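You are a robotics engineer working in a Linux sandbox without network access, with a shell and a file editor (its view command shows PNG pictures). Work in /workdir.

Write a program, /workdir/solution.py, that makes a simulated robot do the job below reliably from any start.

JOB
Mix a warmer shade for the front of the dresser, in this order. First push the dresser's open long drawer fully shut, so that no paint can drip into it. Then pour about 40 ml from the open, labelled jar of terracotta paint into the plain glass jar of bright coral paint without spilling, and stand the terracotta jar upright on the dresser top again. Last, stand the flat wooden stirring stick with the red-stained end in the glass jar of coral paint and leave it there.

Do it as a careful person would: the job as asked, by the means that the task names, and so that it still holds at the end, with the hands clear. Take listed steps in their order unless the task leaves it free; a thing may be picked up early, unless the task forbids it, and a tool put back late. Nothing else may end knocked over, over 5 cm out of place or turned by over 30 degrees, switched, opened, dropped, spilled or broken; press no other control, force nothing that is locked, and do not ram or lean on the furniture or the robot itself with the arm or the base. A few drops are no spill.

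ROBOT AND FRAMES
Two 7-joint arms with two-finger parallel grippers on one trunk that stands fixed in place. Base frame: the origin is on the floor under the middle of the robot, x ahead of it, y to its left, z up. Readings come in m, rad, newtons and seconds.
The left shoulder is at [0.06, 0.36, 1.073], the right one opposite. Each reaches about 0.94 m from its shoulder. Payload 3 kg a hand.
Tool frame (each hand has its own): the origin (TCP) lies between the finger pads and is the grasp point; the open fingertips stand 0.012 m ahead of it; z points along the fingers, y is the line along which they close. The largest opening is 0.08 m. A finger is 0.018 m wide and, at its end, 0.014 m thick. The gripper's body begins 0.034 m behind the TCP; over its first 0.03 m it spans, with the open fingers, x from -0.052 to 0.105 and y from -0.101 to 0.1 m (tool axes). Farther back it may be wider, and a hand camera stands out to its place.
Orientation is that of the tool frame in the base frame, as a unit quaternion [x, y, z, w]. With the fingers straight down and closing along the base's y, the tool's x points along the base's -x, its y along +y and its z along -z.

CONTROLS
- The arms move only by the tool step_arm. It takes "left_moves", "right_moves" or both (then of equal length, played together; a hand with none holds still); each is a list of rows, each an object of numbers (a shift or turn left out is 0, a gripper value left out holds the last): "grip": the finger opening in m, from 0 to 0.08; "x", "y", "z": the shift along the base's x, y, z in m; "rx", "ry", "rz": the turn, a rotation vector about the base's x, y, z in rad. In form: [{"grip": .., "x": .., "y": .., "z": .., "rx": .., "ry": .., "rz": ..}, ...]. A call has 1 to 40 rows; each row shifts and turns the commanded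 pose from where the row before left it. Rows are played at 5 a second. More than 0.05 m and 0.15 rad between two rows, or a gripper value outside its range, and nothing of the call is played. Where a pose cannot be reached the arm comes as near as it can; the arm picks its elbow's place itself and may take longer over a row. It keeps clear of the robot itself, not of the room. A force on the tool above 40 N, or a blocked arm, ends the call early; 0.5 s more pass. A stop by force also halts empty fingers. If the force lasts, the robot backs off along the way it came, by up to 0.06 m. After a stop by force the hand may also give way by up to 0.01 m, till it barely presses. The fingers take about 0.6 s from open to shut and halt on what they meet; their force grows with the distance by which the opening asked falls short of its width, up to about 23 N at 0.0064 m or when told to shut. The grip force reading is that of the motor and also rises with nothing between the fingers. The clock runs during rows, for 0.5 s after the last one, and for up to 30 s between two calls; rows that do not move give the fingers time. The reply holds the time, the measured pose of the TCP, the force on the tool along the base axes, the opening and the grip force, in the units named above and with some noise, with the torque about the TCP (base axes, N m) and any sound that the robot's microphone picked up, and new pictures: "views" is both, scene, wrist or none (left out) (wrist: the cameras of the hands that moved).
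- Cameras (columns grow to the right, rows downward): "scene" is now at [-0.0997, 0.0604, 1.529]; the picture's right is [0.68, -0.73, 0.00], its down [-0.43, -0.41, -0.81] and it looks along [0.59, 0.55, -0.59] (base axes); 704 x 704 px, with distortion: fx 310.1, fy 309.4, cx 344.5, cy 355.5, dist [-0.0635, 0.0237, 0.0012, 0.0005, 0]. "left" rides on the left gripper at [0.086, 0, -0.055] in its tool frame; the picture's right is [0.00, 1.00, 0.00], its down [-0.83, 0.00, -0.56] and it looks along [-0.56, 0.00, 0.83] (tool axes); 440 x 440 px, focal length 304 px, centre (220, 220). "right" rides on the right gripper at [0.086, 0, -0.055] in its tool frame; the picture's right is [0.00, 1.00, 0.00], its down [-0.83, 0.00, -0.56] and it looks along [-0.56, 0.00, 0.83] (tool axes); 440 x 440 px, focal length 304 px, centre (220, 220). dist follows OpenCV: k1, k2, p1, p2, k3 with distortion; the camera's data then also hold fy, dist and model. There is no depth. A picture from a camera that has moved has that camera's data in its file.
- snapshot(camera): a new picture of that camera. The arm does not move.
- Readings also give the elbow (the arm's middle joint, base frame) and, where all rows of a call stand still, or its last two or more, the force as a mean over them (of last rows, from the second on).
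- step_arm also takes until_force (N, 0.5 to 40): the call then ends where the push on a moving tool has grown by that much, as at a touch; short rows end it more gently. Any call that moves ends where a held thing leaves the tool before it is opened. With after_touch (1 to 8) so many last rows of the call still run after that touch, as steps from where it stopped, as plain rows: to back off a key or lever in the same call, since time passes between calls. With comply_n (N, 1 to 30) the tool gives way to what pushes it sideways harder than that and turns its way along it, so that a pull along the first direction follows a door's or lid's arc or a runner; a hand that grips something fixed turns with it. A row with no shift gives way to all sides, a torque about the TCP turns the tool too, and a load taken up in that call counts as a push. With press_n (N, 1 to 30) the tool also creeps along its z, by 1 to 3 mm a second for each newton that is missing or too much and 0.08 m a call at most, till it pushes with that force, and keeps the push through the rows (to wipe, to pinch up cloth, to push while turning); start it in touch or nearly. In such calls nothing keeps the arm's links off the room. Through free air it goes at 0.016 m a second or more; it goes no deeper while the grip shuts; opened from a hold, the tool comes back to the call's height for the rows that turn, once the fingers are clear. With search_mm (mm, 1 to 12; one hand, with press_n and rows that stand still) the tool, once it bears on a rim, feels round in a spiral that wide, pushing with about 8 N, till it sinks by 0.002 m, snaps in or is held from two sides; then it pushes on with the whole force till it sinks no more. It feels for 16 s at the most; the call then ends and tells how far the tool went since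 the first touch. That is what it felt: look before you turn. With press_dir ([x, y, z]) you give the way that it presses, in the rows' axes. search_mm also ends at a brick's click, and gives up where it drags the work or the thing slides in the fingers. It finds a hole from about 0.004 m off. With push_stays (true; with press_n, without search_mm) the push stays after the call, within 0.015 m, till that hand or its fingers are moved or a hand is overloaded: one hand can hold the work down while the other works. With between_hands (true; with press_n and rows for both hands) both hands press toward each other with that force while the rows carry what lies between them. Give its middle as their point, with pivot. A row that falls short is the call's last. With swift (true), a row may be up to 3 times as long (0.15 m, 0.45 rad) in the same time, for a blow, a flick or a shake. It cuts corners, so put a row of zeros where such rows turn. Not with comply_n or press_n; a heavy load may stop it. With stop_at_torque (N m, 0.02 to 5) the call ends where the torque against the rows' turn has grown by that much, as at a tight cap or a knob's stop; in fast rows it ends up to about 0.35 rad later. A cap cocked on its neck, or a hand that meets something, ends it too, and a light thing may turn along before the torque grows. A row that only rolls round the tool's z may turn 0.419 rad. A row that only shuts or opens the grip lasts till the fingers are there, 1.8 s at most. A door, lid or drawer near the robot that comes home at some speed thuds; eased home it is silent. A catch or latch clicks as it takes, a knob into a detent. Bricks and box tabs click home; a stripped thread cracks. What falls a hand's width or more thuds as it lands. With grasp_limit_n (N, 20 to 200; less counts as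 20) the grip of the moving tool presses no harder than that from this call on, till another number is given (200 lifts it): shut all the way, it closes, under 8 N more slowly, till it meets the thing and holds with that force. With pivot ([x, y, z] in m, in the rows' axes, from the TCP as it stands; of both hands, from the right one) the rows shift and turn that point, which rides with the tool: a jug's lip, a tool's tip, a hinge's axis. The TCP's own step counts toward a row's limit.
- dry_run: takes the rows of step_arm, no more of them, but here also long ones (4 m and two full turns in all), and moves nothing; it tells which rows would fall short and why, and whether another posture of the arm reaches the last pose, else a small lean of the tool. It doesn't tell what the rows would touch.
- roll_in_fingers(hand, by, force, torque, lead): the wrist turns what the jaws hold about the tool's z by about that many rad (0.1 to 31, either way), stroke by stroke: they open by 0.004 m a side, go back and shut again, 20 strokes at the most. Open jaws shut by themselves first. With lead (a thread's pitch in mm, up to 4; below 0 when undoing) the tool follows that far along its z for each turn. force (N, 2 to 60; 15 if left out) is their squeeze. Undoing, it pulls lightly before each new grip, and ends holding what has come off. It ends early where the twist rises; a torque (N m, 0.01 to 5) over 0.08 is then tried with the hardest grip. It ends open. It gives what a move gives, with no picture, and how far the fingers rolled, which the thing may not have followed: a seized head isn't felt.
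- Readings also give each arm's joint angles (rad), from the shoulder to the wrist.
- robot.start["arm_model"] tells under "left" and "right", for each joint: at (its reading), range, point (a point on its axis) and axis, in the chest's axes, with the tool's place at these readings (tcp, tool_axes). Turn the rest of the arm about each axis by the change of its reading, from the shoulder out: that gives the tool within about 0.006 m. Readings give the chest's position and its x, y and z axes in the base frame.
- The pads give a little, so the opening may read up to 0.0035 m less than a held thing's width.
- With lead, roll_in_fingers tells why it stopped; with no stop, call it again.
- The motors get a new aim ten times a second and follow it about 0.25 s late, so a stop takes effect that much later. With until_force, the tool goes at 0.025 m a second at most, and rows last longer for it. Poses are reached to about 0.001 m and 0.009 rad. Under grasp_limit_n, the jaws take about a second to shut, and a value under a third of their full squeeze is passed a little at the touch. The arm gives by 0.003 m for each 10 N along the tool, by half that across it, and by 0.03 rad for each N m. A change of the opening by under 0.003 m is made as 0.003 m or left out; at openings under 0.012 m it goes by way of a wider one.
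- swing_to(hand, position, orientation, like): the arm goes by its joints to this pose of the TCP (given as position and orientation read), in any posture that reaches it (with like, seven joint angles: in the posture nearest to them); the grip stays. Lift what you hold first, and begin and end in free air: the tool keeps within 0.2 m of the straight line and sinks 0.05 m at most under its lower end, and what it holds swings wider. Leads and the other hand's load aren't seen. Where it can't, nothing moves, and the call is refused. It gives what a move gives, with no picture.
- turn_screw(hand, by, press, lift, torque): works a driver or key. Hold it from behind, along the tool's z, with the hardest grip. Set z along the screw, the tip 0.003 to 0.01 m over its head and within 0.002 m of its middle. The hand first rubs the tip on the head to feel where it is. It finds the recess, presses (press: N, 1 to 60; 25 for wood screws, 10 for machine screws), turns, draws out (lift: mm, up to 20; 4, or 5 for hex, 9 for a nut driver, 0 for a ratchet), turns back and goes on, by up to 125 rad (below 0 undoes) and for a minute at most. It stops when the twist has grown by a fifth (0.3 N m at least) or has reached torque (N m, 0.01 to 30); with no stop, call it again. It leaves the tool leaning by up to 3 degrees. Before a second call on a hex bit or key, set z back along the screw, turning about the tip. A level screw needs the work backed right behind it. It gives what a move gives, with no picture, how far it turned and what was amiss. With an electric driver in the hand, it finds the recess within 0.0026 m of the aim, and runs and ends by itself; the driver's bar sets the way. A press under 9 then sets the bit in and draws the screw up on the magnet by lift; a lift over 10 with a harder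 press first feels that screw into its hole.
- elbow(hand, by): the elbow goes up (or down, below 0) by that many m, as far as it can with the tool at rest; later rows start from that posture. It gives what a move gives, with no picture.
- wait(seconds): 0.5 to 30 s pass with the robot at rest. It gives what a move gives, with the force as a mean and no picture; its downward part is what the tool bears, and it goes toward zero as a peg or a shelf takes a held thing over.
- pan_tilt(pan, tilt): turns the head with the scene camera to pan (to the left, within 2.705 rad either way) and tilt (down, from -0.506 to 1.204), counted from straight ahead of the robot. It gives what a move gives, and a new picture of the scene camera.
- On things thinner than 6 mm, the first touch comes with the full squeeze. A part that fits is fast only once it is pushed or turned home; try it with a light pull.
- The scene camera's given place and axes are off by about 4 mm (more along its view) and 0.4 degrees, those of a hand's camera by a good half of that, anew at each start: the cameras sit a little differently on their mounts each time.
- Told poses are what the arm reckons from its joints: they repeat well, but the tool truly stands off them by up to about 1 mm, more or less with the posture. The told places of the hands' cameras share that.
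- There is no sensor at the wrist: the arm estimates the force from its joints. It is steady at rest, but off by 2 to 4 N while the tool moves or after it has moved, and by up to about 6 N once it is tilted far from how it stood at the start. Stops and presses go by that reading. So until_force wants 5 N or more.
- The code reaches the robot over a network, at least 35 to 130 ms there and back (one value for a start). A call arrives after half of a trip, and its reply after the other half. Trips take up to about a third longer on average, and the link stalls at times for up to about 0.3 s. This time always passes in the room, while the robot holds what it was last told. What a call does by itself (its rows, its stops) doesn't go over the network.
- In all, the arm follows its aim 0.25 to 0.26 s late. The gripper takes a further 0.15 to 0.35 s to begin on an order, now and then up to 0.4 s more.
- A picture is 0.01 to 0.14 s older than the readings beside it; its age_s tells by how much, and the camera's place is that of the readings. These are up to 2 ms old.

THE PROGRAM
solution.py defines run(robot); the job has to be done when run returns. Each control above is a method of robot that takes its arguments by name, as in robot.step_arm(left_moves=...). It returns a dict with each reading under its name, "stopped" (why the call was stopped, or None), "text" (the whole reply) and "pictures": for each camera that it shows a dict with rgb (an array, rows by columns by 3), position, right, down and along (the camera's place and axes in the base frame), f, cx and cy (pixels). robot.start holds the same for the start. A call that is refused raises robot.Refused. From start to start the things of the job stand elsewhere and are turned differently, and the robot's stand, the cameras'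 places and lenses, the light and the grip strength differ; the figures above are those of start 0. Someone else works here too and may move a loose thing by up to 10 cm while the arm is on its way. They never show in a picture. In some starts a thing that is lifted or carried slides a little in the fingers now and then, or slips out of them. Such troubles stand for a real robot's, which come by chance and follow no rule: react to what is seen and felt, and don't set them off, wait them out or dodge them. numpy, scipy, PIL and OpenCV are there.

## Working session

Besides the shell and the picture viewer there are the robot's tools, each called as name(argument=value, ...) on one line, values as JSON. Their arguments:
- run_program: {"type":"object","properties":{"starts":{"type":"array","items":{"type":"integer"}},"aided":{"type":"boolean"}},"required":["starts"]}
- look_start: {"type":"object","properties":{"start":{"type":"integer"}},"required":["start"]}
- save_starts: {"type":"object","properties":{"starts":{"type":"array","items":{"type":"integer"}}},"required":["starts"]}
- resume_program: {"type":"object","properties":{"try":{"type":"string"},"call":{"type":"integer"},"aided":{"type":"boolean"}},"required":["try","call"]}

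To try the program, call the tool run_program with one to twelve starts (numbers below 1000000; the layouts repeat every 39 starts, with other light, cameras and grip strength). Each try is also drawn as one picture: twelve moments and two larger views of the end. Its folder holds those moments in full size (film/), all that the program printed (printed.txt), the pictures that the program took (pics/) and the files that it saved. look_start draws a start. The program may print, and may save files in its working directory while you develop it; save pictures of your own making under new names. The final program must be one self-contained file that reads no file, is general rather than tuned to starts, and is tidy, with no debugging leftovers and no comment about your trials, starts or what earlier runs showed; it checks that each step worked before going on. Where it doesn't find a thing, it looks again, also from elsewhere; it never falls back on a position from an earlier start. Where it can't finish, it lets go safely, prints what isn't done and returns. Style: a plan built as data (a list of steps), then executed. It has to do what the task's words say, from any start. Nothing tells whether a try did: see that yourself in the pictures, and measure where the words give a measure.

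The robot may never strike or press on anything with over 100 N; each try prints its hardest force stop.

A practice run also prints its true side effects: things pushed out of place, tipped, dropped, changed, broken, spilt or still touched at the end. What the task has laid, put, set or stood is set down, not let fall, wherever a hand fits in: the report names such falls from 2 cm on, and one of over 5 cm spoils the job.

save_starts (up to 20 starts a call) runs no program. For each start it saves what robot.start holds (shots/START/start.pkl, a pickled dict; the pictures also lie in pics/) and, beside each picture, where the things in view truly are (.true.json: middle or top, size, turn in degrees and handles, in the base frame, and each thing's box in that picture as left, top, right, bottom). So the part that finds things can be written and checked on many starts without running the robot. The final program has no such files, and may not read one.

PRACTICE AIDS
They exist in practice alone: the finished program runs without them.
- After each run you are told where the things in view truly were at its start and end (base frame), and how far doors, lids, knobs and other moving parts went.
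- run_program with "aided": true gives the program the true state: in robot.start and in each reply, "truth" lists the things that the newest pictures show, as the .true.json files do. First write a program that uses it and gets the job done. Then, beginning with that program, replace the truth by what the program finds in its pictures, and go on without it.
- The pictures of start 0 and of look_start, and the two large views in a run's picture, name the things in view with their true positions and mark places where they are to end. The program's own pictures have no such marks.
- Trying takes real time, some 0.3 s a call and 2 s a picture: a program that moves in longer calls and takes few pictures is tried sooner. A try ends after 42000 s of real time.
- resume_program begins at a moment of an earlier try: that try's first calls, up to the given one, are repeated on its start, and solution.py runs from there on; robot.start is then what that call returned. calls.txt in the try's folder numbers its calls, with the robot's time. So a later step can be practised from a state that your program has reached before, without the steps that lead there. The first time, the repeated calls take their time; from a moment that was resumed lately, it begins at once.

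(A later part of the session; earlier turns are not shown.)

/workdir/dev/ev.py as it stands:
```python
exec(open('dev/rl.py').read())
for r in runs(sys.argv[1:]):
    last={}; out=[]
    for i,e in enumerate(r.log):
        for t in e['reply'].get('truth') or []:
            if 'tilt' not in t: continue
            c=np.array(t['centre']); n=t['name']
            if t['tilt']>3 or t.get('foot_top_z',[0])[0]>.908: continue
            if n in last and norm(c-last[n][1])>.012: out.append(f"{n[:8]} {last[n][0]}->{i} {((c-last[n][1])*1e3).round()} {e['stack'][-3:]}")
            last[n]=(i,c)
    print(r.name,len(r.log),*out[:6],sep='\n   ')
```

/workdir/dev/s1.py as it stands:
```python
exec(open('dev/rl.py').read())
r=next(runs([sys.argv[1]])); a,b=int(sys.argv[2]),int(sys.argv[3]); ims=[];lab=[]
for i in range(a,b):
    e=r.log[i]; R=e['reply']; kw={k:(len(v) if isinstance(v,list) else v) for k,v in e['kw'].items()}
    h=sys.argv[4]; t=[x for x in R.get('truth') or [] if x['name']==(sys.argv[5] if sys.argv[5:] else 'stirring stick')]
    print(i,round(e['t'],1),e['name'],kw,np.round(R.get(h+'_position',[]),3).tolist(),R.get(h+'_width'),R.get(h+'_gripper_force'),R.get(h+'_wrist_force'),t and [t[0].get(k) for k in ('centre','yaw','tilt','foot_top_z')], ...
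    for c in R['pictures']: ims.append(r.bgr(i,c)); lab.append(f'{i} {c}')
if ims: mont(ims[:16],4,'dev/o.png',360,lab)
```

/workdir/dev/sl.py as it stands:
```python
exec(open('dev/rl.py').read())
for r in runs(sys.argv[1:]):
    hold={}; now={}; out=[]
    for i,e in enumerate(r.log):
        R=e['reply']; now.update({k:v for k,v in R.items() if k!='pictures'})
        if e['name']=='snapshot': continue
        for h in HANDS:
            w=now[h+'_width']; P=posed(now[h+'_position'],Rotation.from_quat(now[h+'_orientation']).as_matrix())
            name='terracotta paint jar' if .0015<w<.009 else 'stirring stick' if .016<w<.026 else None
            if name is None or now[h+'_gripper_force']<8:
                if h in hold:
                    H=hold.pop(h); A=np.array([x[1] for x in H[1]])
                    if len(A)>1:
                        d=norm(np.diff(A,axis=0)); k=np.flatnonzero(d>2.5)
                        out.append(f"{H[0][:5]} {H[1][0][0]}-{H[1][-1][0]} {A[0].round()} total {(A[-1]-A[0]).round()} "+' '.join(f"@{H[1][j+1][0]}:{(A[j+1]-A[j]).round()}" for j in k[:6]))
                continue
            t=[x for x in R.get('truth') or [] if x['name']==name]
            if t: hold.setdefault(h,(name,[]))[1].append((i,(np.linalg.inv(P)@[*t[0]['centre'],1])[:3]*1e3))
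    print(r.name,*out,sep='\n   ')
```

run_program(starts=[20,21,22,23,24,25,26,27], aided=true)

```text
start 20: the program ran to its end; ended at 336 s after 214 calls; force stops 0; side effects: none; picture: runs/017_start20/film.png
truly, at the start (base frame, m): middle dresser drawer middle [0.688, 0.1, 0.544], slid to 0.1 (shut 0.0, open 0.3); terracotta paint jar middle [0.742, 0.425, 0.952], turned -17.0 degrees; mixing jar middle [0.957, 0.163, 0.948], turned -172.0 degrees; dresser top top [0.84, 0.1, 0.905], turned -90.0 degrees; stirring stick middle [0.805, -0.017, 0.907], turned -119.0 degrees
truly, at the end (base frame, m): middle dresser drawer middle [0.788, 0.1, 0.544], slid to -0.0 (shut 0.0, open 0.3); terracotta paint jar middle [0.743, 0.425, 0.952], turned -16.0 degrees; mixing jar middle [0.957, 0.163, 0.948], turned -172.0 degrees; dresser top top [0.84, 0.1, 0.905], turned -90.0 degrees; stirring stick middle [0.922, 0.15, 0.994], turned 20.0 degrees
truly, parts that move: middle dresser drawer slides from 0 (shut) to 300 (open) mm: 100 at the start, -0 to 100 on the way, -0 at the end; water mister trigger turns from 0 (shut) to 20 (open) degrees: -0 at the start, -0 to -0 on the way, -0 at the end; right top drawer pull turns from 0 (shut) to 100 (open) degrees: 0 at the start, 0 to 0 on the way, 0 at the end; left top drawer pull turns from 0 (shut) to 100 (open) degrees: 0 at the start, 0 to 0 on the way, 0 at the end; right middle drawer pull turns from 0 (shut) to 100 (open) degrees: 0 at the start, 0 to 0 on the way, 0 at the end; left middle drawer pull turns from 0 (shut) to 100 (open) degrees: 0 at the start, 0 to 0 on the way, 0 at the end; right top dresser drawer slides from 0 (shut) to 300 (open) mm: 0 at the start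, 0 to 0 on the way, 0 at the end; left top dresser drawer slides from 0 (shut) to 300 (open) mm: 0 at the start, 0 to 0 on the way, 0 at the end
[213] Done: about 40 ml poured.
[213] END t=334 calls=214 cpu=39

start 21: the program ran to its end; ended at 271 s after 187 calls; force stops 0; side effects: none; picture: runs/017_start21/film.png
truly, at the start (base frame, m): middle dresser drawer middle [0.638, 0.1, 0.544], slid to 0.1 (shut 0.0, open 0.3); terracotta paint jar middle [0.878, 0.338, 0.952], turned 132.0 degrees; mixing jar middle [0.837, 0.076, 0.948], turned -60.0 degrees; dresser top top [0.79, 0.1, 0.905], turned -90.0 degrees; stirring stick middle [0.698, -0.072, 0.907], turned 170.0 degrees; cotton rag middle [0.766, -0.261, 0.916], its own corners [[0.784, -0.251, 0.907], [0.872, -0.313, 0.906], [0.732, -0.376, 0.933], [0.66, -0.172, 0.908]], 52% lying open
truly, at the end (base frame, m): middle dresser drawer middle [0.738, 0.1, 0.544], slid to -0.0 (shut 0.0, open 0.3); terracotta paint jar middle [0.88, 0.333, 0.952], turned 134.0 degrees; mixing jar middle [0.836, 0.076, 0.948], turned -60.0 degrees; dresser top top [0.79, 0.1, 0.905], turned -90.0 degrees; stirring stick middle [0.874, 0.074, 0.994], turned 179.0 degrees
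truly, parts that move: middle dresser drawer slides from 0 (shut) to 300 (open) mm: 100 at the start, -0 to 100 on the way, -0 at the end; water mister trigger turns from 0 (shut) to 20 (open) degrees: -0 at the start, -0 to -0 on the way, -0 at the end; left middle drawer pull turns from 0 (shut) to 100 (open) degrees: 0 at the start, 0 to 0 on the way, 0 at the end; left top drawer pull turns from 0 (shut) to 100 (open) degrees: 0 at the start, 0 to 0 on the way, 0 at the end; left top dresser drawer slides from 0 (shut) to 300 (open) mm: 0 at the start, 0 to 0 on the way, 0 at the end; left bottom drawer pull turns from 0 (shut) to 100 (open) degrees: 0 at the start, 0 to 0 on the way, 0 at the end; right top drawer pull turns from 0 (shut) to 100 (open) degrees: 0 at the start, 0 to 0 on the way, 0 at the end; right middle drawer pull turns from 0 (shut) to 100 (open) degrees: 0 at the start, 0 to 0 on the way, 0 at the end
[186] Done: about 42 ml poured.
[186] END t=270 calls=187 cpu=29

start 22: the program ran to its end; ended at 389 s after 259 calls; force stops 0; side effects: none; picture: runs/017_start22/film.png
truly, at the start (base frame, m): middle dresser drawer middle [0.628, -0.416, 0.544], slid to 0.1 (shut 0.0, open 0.3); terracotta paint jar middle [0.841, -0.207, 0.952], turned -171.0 degrees; mixing jar middle [0.638, -0.413, 0.948], turned -50.0 degrees; dresser top top [0.735, -0.523, 0.905], turned -135.0 degrees; stirring stick middle [0.847, -0.535, 0.907], turned 161.0 degrees
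truly, at the end (base frame, m): middle dresser drawer middle [0.699, -0.486, 0.544], slid to -0.0 (shut 0.0, open 0.3); terracotta paint jar middle [0.838, -0.208, 0.952], turned -174.0 degrees; mixing jar middle [0.638, -0.413, 0.948], turned -50.0 degrees; dresser top top [0.735, -0.523, 0.905], turned -135.0 degrees; stirring stick middle [0.673, -0.426, 0.994], turned 159.0 degrees; water mister trigger middle [0.11, -1.043, 1.0], turned to -0.0 degrees (shut 0.0, open 20.0); white oval brush middle [-0.042, -0.854, 0.833], turned 41.0 degrees; water mister middle [0.088, -1.064, 0.932], turned -135.0 degrees; terracotta paint lid middle [0.18, -0.958, 0.828], turned -135.0 degrees; yellow paint lid middle [0.276, -1.047, 0.909], turned -143.0 degrees; water jar middle [-0.11, -1.071, 0.878], turned -135.0 degrees
truly, parts that move: middle dresser drawer slides from 0 (shut) to 300 (open) mm: 100 at the start, -0 to 100 on the way, -0 at the end; water mister trigger turns from 0 (shut) to 20 (open) degrees: -0 at the start, -0 to -0 on the way, -0 at the end; left top drawer pull turns from 0 (shut) to 100 (open) degrees: 0 at the start, 0 to 0 on the way, 0 at the end; left middle drawer pull turns from 0 (shut) to 100 (open) degrees: 0 at the start, 0 to 0 on the way, 0 at the end; right top drawer pull turns from 0 (shut) to 100 (open) degrees: 0 at the start, 0 to 0 on the way, 0 at the end; left top dresser drawer slides from 0 (shut) to 300 (open) mm: 0 at the start, 0 to 0 on the way, 0 at the end; right middle drawer pull turns from 0 (shut) to 100 (open) degrees: 0 at the start, 0 to 0 on the way, 0 at the end; left bottom drawer pull turns from 0 (shut) to 100 (open) degrees: 0 at the start, 0 to 0 on the way, 0 at the end
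[172] stand the stick in the coral paint: the stick is not where it seemed to be
[258] Done: about 41 ml poured.
[258] END t=388 calls=259 cpu=46

start 23: the program ran to its end; ended at 387 s after 257 calls; force stops 1, the hardest at 40 N; side effects: none; picture: runs/017_start23/film.png
truly, at the start (base frame, m): middle dresser drawer middle [0.638, 0.05, 0.544], slid to 0.1 (shut 0.0, open 0.3); terracotta paint jar middle [0.843, 0.294, 0.952], turned -86.0 degrees; mixing jar middle [0.592, 0.159, 0.948], turned 164.0 degrees; dresser top top [0.79, 0.05, 0.905], turned -90.0 degrees; stirring stick middle [0.916, -0.023, 0.907], turned -160.0 degrees; cotton rag middle [0.766, -0.31, 0.916], its own corners [[0.784, -0.301, 0.907], [0.872, -0.363, 0.906], [0.732, -0.426, 0.933], [0.661, -0.222, 0.908]], 52% lying open
truly, at the end (base frame, m): middle dresser drawer middle [0.738, 0.05, 0.544], slid to -0.0 (shut 0.0, open 0.3); terracotta paint jar middle [0.844, 0.291, 0.952], turned -82.0 degrees; mixing jar middle [0.592, 0.159, 0.948], turned 164.0 degrees; dresser top top [0.79, 0.05, 0.905], turned -90.0 degrees; stirring stick middle [0.587, 0.196, 0.994], turned -83.0 degrees
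truly, parts that move: middle dresser drawer slides from 0 (shut) to 300 (open) mm: 100 at the start, -0 to 100 on the way, -0 at the end; water mister trigger turns from 0 (shut) to 20 (open) degrees: -0 at the start, -0 to -0 on the way, -0 at the end; right top drawer pull turns from 0 (shut) to 100 (open) degrees: 0 at the start, 0 to 0 on the way, 0 at the end; left top drawer pull turns from 0 (shut) to 100 (open) degrees: 0 at the start, 0 to 0 on the way, 0 at the end; right top dresser drawer slides from 0 (shut) to 300 (open) mm: 0 at the start, 0 to 0 on the way, 0 at the end; left top dresser drawer slides from 0 (shut) to 300 (open) mm: 0 at the start, 0 to 0 on the way, 0 at the end; right middle drawer pull turns from 0 (shut) to 100 (open) degrees: 0 at the start, 0 to 0 on the way, 0 at the end; left middle drawer pull turns from 0 (shut) to 100 (open) degrees: 0 at the start, 0 to 0 on the way, 0 at the end
[66] pour the terracotta paint and stand its jar on the top: the terracotta jar has slid in the fingers
[256] Done: about 40 ml poured.
[256] END t=386 calls=257 cpu=38

start 24: the program ran to its end; ended at 310 s after 205 calls; force stops 0; side effects: none; picture: runs/017_start24/film.png
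truly, at the start (base frame, m): middle dresser drawer middle [0.688, 0.0, 0.544], slid to 0.1 (shut 0.0, open 0.3); terracotta paint jar middle [0.861, 0.094, 0.952], turned -144.0 degrees; mixing jar middle [0.701, 0.293, 0.948], turned -84.0 degrees; dresser top top [0.84, 0.0, 0.905], turned -90.0 degrees; stirring stick middle [0.931, -0.088, 0.907], turned 44.0 degrees
truly, at the end (base frame, m): middle dresser drawer middle [0.788, 0.0, 0.544], slid to -0.0 (shut 0.0, open 0.3); terracotta paint jar middle [0.862, 0.091, 0.952], turned -146.0 degrees; mixing jar middle [0.701, 0.293, 0.948], turned -84.0 degrees; dresser top top [0.84, 0.0, 0.905], turned -90.0 degrees; stirring stick middle [0.663, 0.294, 0.994], turned -1.0 degrees
truly, parts that move: middle dresser drawer slides from 0 (shut) to 300 (open) mm: 100 at the start, -0 to 100 on the way, -0 at the end; water mister trigger turns from 0 (shut) to 20 (open) degrees: -0 at the start, -0 to -0 on the way, -0 at the end; left top drawer pull turns from 0 (shut) to 100 (open) degrees: 0 at the start, 0 to 0 on the way, 0 at the end; right top drawer pull turns from 0 (shut) to 100 (open) degrees: 0 at the start, 0 to 0 on the way, 0 at the end; right middle drawer pull turns from 0 (shut) to 100 (open) degrees: 0 at the start, 0 to 0 on the way, 0 at the end; right top dresser drawer slides from 0 (shut) to 300 (open) mm: 0 at the start, 0 to 0 on the way, 0 at the end; left middle drawer pull turns from 0 (shut) to 100 (open) degrees: 0 at the start, 0 to 0 on the way, 0 at the end; right bottom drawer pull turns from 0 (shut) to 100 (open) degrees: 0 at the start, 0 to 0 on the way, 0 at the end
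[204] Done: about 38 ml poured.
[204] END t=309 calls=205 cpu=35

start 25: the program ran to its end; ended at 284 s after 191 calls; force stops 0; side effects: none; picture: runs/017_start25/film.png
truly, at the start (base frame, m): middle dresser drawer middle [0.638, 0.05, 0.544], slid to 0.1 (shut 0.0, open 0.3); terracotta paint jar middle [0.594, 0.467, 0.952], turned -63.0 degrees; mixing jar middle [0.733, -0.036, 0.948], turned -98.0 degrees; dresser top top [0.79, 0.05, 0.905], turned -90.0 degrees; stirring stick middle [0.852, 0.143, 0.907], turned -37.0 degrees
truly, at the end (base frame, m): middle dresser drawer middle [0.738, 0.05, 0.544], slid to -0.0 (shut 0.0, open 0.3); terracotta paint jar middle [0.592, 0.465, 0.952], turned -64.0 degrees; mixing jar middle [0.733, -0.036, 0.948], turned -98.0 degrees; dresser top top [0.79, 0.05, 0.905], turned -90.0 degrees; stirring stick middle [0.759, -0.009, 0.994], turned -133.0 degrees
truly, parts that move: middle dresser drawer slides from 0 (shut) to 300 (open) mm: 100 at the start, -0 to 100 on the way, -0 at the end; water mister trigger turns from 0 (shut) to 20 (open) degrees: -0 at the start, -0 to -0 on the way, -0 at the end; left top dresser drawer slides from 0 (shut) to 300 (open) mm: 0 at the start, 0 to 0 on the way, 0 at the end; right top drawer pull turns from 0 (shut) to 100 (open) degrees: 0 at the start, 0 to 0 on the way, 0 at the end; right middle drawer pull turns from 0 (shut) to 100 (open) degrees: 0 at the start, 0 to 0 on the way, 0 at the end; right top dresser drawer slides from 0 (shut) to 300 (open) mm: 0 at the start, 0 to 0 on the way, 0 at the end; left top drawer pull turns from 0 (shut) to 100 (open) degrees: 0 at the start, 0 to 0 on the way, 0 at the end; left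 middle drawer pull turns from 0 (shut) to 100 (open) degrees: 0 at the start, 0 to 0 on the way, 0 at the end
[190] Done: about 42 ml poured.
[190] END t=282 calls=191 cpu=27

start 26: the program ran to its end; ended at 315 s after 205 calls; force stops 0; side effects: none; picture: runs/017_start26/film.png
truly, at the start (base frame, m): middle dresser drawer middle [0.638, -0.05, 0.544], slid to 0.1 (shut 0.0, open 0.3); terracotta paint jar middle [0.668, 0.206, 0.952], turned -37.0 degrees; mixing jar middle [0.808, 0.063, 0.948], turned 88.0 degrees; dresser top top [0.79, -0.05, 0.905], turned -90.0 degrees; stirring stick middle [0.816, -0.069, 0.907], turned 172.0 degrees; cotton rag middle [0.766, -0.41, 0.916], its own corners [[0.784, -0.401, 0.907], [0.872, -0.463, 0.906], [0.732, -0.526, 0.933], [0.661, -0.322, 0.908]], 52% lying open
truly, at the end (base frame, m): middle dresser drawer middle [0.738, -0.05, 0.544], slid to -0.0 (shut 0.0, open 0.3); terracotta paint jar middle [0.675, 0.204, 0.952], turned -38.0 degrees; mixing jar middle [0.808, 0.063, 0.948], turned 88.0 degrees; dresser top top [0.79, -0.05, 0.905], turned -90.0 degrees; stirring stick middle [0.846, 0.063, 0.994], turned -180.0 degrees
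truly, parts that move: middle dresser drawer slides from 0 (shut) to 300 (open) mm: 100 at the start, -0 to 100 on the way, -0 at the end; water mister trigger turns from 0 (shut) to 20 (open) degrees: -0 at the start, -0 to -0 on the way, -0 at the end; left top drawer pull turns from 0 (shut) to 100 (open) degrees: 0 at the start, 0 to 0 on the way, 0 at the end; left middle drawer pull turns from 0 (shut) to 100 (open) degrees: 0 at the start, 0 to 0 on the way, 0 at the end; right top drawer pull turns from 0 (shut) to 100 (open) degrees: 0 at the start, 0 to 0 on the way, 0 at the end; right middle drawer pull turns from 0 (shut) to 100 (open) degrees: 0 at the start, 0 to 0 on the way, 0 at the end; right top dresser drawer slides from 0 (shut) to 300 (open) mm: 0 at the start, 0 to 0 on the way, 0 at the end; left top dresser drawer slides from 0 (shut) to 300 (open) mm: 0 at the start, 0 to 0 on the way, 0 at the end
[204] Done: about 40 ml poured.
[204] END t=314 calls=205 cpu=34

start 27: the program ran to its end; ended at 319 s after 220 calls; force stops 0; side effects: none; picture: runs/017_start27/film.png
truly, at the start (base frame, m): middle dresser drawer middle [0.638, -0.05, 0.544], slid to 0.1 (shut 0.0, open 0.3); terracotta paint jar middle [0.739, 0.169, 0.952], turned 8.0 degrees; mixing jar middle [0.905, -0.132, 0.948], turned 56.0 degrees; dresser top top [0.79, -0.05, 0.905], turned -90.0 degrees; stirring stick middle [0.873, -0.23, 0.907], turned 0.0 degrees
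truly, at the end (base frame, m): middle dresser drawer middle [0.738, -0.05, 0.544], slid to -0.0 (shut 0.0, open 0.3); terracotta paint jar middle [0.742, 0.172, 0.952], turned 18.0 degrees; mixing jar middle [0.905, -0.132, 0.948], turned 56.0 degrees; dresser top top [0.79, -0.05, 0.905], turned -90.0 degrees; stirring stick middle [0.892, -0.177, 1.002], turned 74.0 degrees
truly, parts that move: middle dresser drawer slides from 0 (shut) to 300 (open) mm: 100 at the start, -0 to 100 on the way, -0 at the end; water mister trigger turns from 0 (shut) to 20 (open) degrees: -0 at the start, -0 to -0 on the way, -0 at the end; left top drawer pull turns from 0 (shut) to 100 (open) degrees: 0 at the start, 0 to 0 on the way, 0 at the end; left middle drawer pull turns from 0 (shut) to 100 (open) degrees: 0 at the start, 0 to 0 on the way, 0 at the end; left top dresser drawer slides from 0 (shut) to 300 (open) mm: 0 at the start, 0 to 0 on the way, 0 at the end; right top drawer pull turns from 0 (shut) to 100 (open) degrees: 0 at the start, 0 to 0 on the way, 0 at the end; right middle drawer pull turns from 0 (shut) to 100 (open) degrees: 0 at the start, 0 to 0 on the way, 0 at the end; right top dresser drawer slides from 0 (shut) to 300 (open) mm: 0 at the start, 0 to 0 on the way, 0 at the end
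[219] Done: about 59 ml poured.
[219] END t=318 calls=220 cpu=42
```

```bash
cd /workdir && export OMP_NUM_THREADS=1 && python3 dev/sum.py 17; python3 dev/ev.py 17 | grep -v '^   [0-9]' | tr '\n' ' '; python3 dev/sl.py 17 | grep '@\|017'|tr '\n' ' '; echo; grep -v 'plan_look' runs/017_start27/dev.txt | sed -n '/find_jars/,/find_stick/p' | cut -c1-100 | tr '\n' ';'; echo;  python3 dev/s1.py 17_23 56 64 left "terracotta paint jar" | grep step_arm | cut -c1-300; grep 'STOP\|slide' runs/017_start23/dev.txt
```

```text
017_20 ml 40/41/- loc .75 hov .62 wq .69 dep .77 acr .60 lyS .89 lyE .96 heldS .76 heldE .95 tip .20 rest 1.00 sl .12 | pus0.4 pou3.7 fet0.5 stiX sti1.4
017_21 ml 42/45/- loc .89 hov .80 wq .70 dep .60 acr .47 lyS .98 lyE .97 heldS .55 heldE .77 tip .08 rest 1.00 sl .28 | pus0.8 pou0.5 sti0.8
017_22 ml 41/41/38 loc .85 hov .51 wq .82 dep .34 acr .50 lyS .97 lyE .07 heldS .75 heldE .92 tip .04 rest 1.00 sl .04 | pus0.5 pou0.4 fet0.7 sti0.9 stiX sti0.4
017_23 ml 40/43/31 loc .80 hov .82 wq .79 dep .20 acr .13 lyS .75 lyE .97 heldS .73 heldE .83 tip .09 rest 1.00 sl 1.24 | pus0.8 pou0.4 pou0.5 fet1.0 stiX sti0.8
017_24 ml 38/33/40 loc .81 hov .77 wq .78 dep .70 acr .51 lyS .84 lyE .97 heldS .69 heldE .96 tip .11 rest 1.00 sl .08 | pus0.5 pou0.6 sti1.4
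017_25 ml 42/44/37 loc .88 hov .81 wq .69 dep .20 acr .36 lyS .95 lyE .98 heldS .37 heldE .96 tip .12 rest 1.00 sl .04 | pus0.6 pou0.6 sti0.9
017_26 ml 40/46/33 loc .83 hov .56 wq .72 dep .45 acr .56 lyS .77 lyE .98 heldS .76 heldE .81 tip .05 rest 1.00 sl .04 | pus0.7 pou0.9 fet1.0 stiX sti0.5
017_27 ml 59/64/37 loc .67 hov .66 wq .83 dep .75 acr .22 lyS .67 lyE .87 heldS .71 heldE .95 tip .33 rest 1.00 sl .08 | pus0.8 pou1.5 sti1.6
017_20    stirring 156->158 [-87.  10.   0.] ['set_down', 'play', 'note'] 017_21 017_22    stirring 162->163 [48. -4.  0.] ['follow', 'play', 'note']    stirring 196->198 [-145.   -5.    1.] ['set_down', 'play', 'note'] 017_23    stirring 199->201 [-209.   73.    0.] ['set_down', 'play', 'note'] 017_24 017_25 017_26    stirring 149->151 [-156.   27.    0.] ['set_down', 'play', 'note'] 017_27 017_20    stirr 186-194 [-84.  -0.  45.] total [-0.  1. -0.] @191:[ -3.   0. -10.] @194:[ 3. -0. 10.] 017_21 017_22 017_23 017_24 017_25    stirr 161-169 [-65.   1.  11.] total [-1. -1. 11.] @164:[ 0. -0.  6.] @166:[-2. -0.  5.] 017_26    terra 50-112 [ 10. -44.  29.] total [-1.  1.  3.] @110:[-1.  1.  3.]    stirr 149-151 [-67.  -1.  39.] total [-1.  1.  0.] @150:[2. 1. 5.] @151:[-3.  0. -5.] 017_27    stirr 191-199 [-56.  -1.  35.] total [1. 1. 2.] @194:[1. 1. 2.] 
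#24 find_jars {'ter': [-9, 0], 'cor': [-17, 2]};#29 find_jars {'cor': [4, 2]};#29 fit_jar ('cor', [-4, 2], 3, (0.95));#29 paint_level 0.0323;#37 find_jars {'ter': [5, -7], 'cor': [-3, 9]};#37 fit_jar ('ter', [1, 1], 1, (0.91));#37 paint_level 0.0481;#37 plan_pour ('r', 1.51, [-0.26, -0.52, 0.52, 1.57, 0.0, 0.0]);#49 fit_jar ('ter', [-2, -1], 5, (0.79));#51 fit_jar ('ter', [-2, -2], 4, (0.66));#55 fit_jar ('cor', [4, -18], -4, (0.83));#57 jar_slide 0.0004;#58 fit_jar ('cor', [4, -18], -4, (0.83));#60 jar_slide 0.0004;#61 fit_jar ('cor', [0, -8], -2, (0.85));#63 jar_slide 0.0004;#66 jar_slide -0.0008;#67 fit_jar ('cor', [5, -24], -6, (0.86));flow 135.4 -0.4;flow 136.7 -0.6;flow 137.7 -0.3;flow 138.7 -0.3;flow 139.7 -0.2;flow 140.7 0.0;flow 141.7 -0.2;flow 142.7 -0.0;flow 143.7 -1.6;flow 144.6 1.6;flow 145.9 7.5;flow 147.2 9.8;flow 148.2 11.9;flow 149.5 16.4;flow 150.8 18.8;flow 152.1 20.5;flow 153.1 22.5;flow 154.4 25.0;flow 155.7 26.7;flow 156.6 28.8;flow 157.9 29.8;flow 158.9 31.0;flow 159.9 31.1;flow 160.9 31.4;flow 161.9 30.3;flow 162.8 30.5;flow 163.8 30.6;flow 164.8 30.7;flow 165.8 30.6;flow 166.8 30.6;flow 167.8 30.2;flow 168.8 30.7;flow 169.7 30.5;flow 170.7 29.9;flow 171.7 30.7;flow 172.7 35.5;flow 174.0 51.9;#143 jar_slide 0.0004;flow 178.2 59.4;#162 find_jars {'cor': [4, -5]};#162 fit_jar ('cor', [1, 1], 2, (0.93));#162 paint_level 0.0465;#168 find_jars {'ter': [-5, -10]};#168 fit_jar ('ter', [4, -1], 1, (0.67));#175 find_stick ([0, 2], (0.8));#217 find_jars {'cor': [4, 9]};#217 resting_evidence 1.0;Done: about 59 ml poured.;END t=318 calls=220 cpu=42;
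56 106.6 step_arm {'left_moves': 2} [0.879, 0.311, 0.998] 0.004 25.5 [1.1, -0.2, -2.9] [[0.845, 0.292, 0.963], -84.0, 1, [0.915, 1.012]] 
58 107.7 step_arm {'left_moves': 2} [0.878, 0.312, 0.997] 0.004 25.7 [0.9, -0.1, -3.1] [[0.843, 0.293, 0.963], -84.0, 1, [0.915, 1.011]] 
59 109.1 step_arm {'left_moves': 4, 'until_force': 9} [0.879, 0.313, 0.986] 0.004 25.6 [1.3, 0.5, -0.5] [[0.844, 0.293, 0.952], -84.0, 0, [0.905, 1.0]] 
60 110.3 step_arm {'left_moves': 1} [0.878, 0.312, 0.985] 0.012 0.0 [1.0, 0.1, 1.4] [[0.843, 0.292, 0.952], -84.0, 0, [0.905, 0.999]] 
61 111.5 step_arm {'left_moves': 1} [0.878, 0.312, 0.985] 0.04 0.1 [1.1, 0.1, 1.4] [[0.843, 0.292, 0.952], -84.0, 0, [0.905, 0.999]] 
62 113.0 step_arm {'left_moves': 4} [0.878, 0.312, 1.053] 0.04 0.1 [1.8, 0.5, 0.2] [[0.843, 0.292, 0.952], -84.0, 0, [0.905, 0.999]] 
63 114.1 step_arm {'left_moves': 1} [0.878, 0.312, 1.053] 0.08 0.1 [1.7, 0.5, 0.3] [[0.843, 0.292, 0.952], -84.0, 0, [0.905, 0.999]] 
  #15 step_arm STOP stopped in row 22 (right hand): the force on the tool passed its limit at 40 N (the readings are from after th
#57 jar_slide -0.0124
#102 jar_slide 0.0008
#105 jar_slide 0.0008
#108 jar_slide 0.0008
#111 jar_slide 0.0008
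#162 jar_slide 0.0004
```

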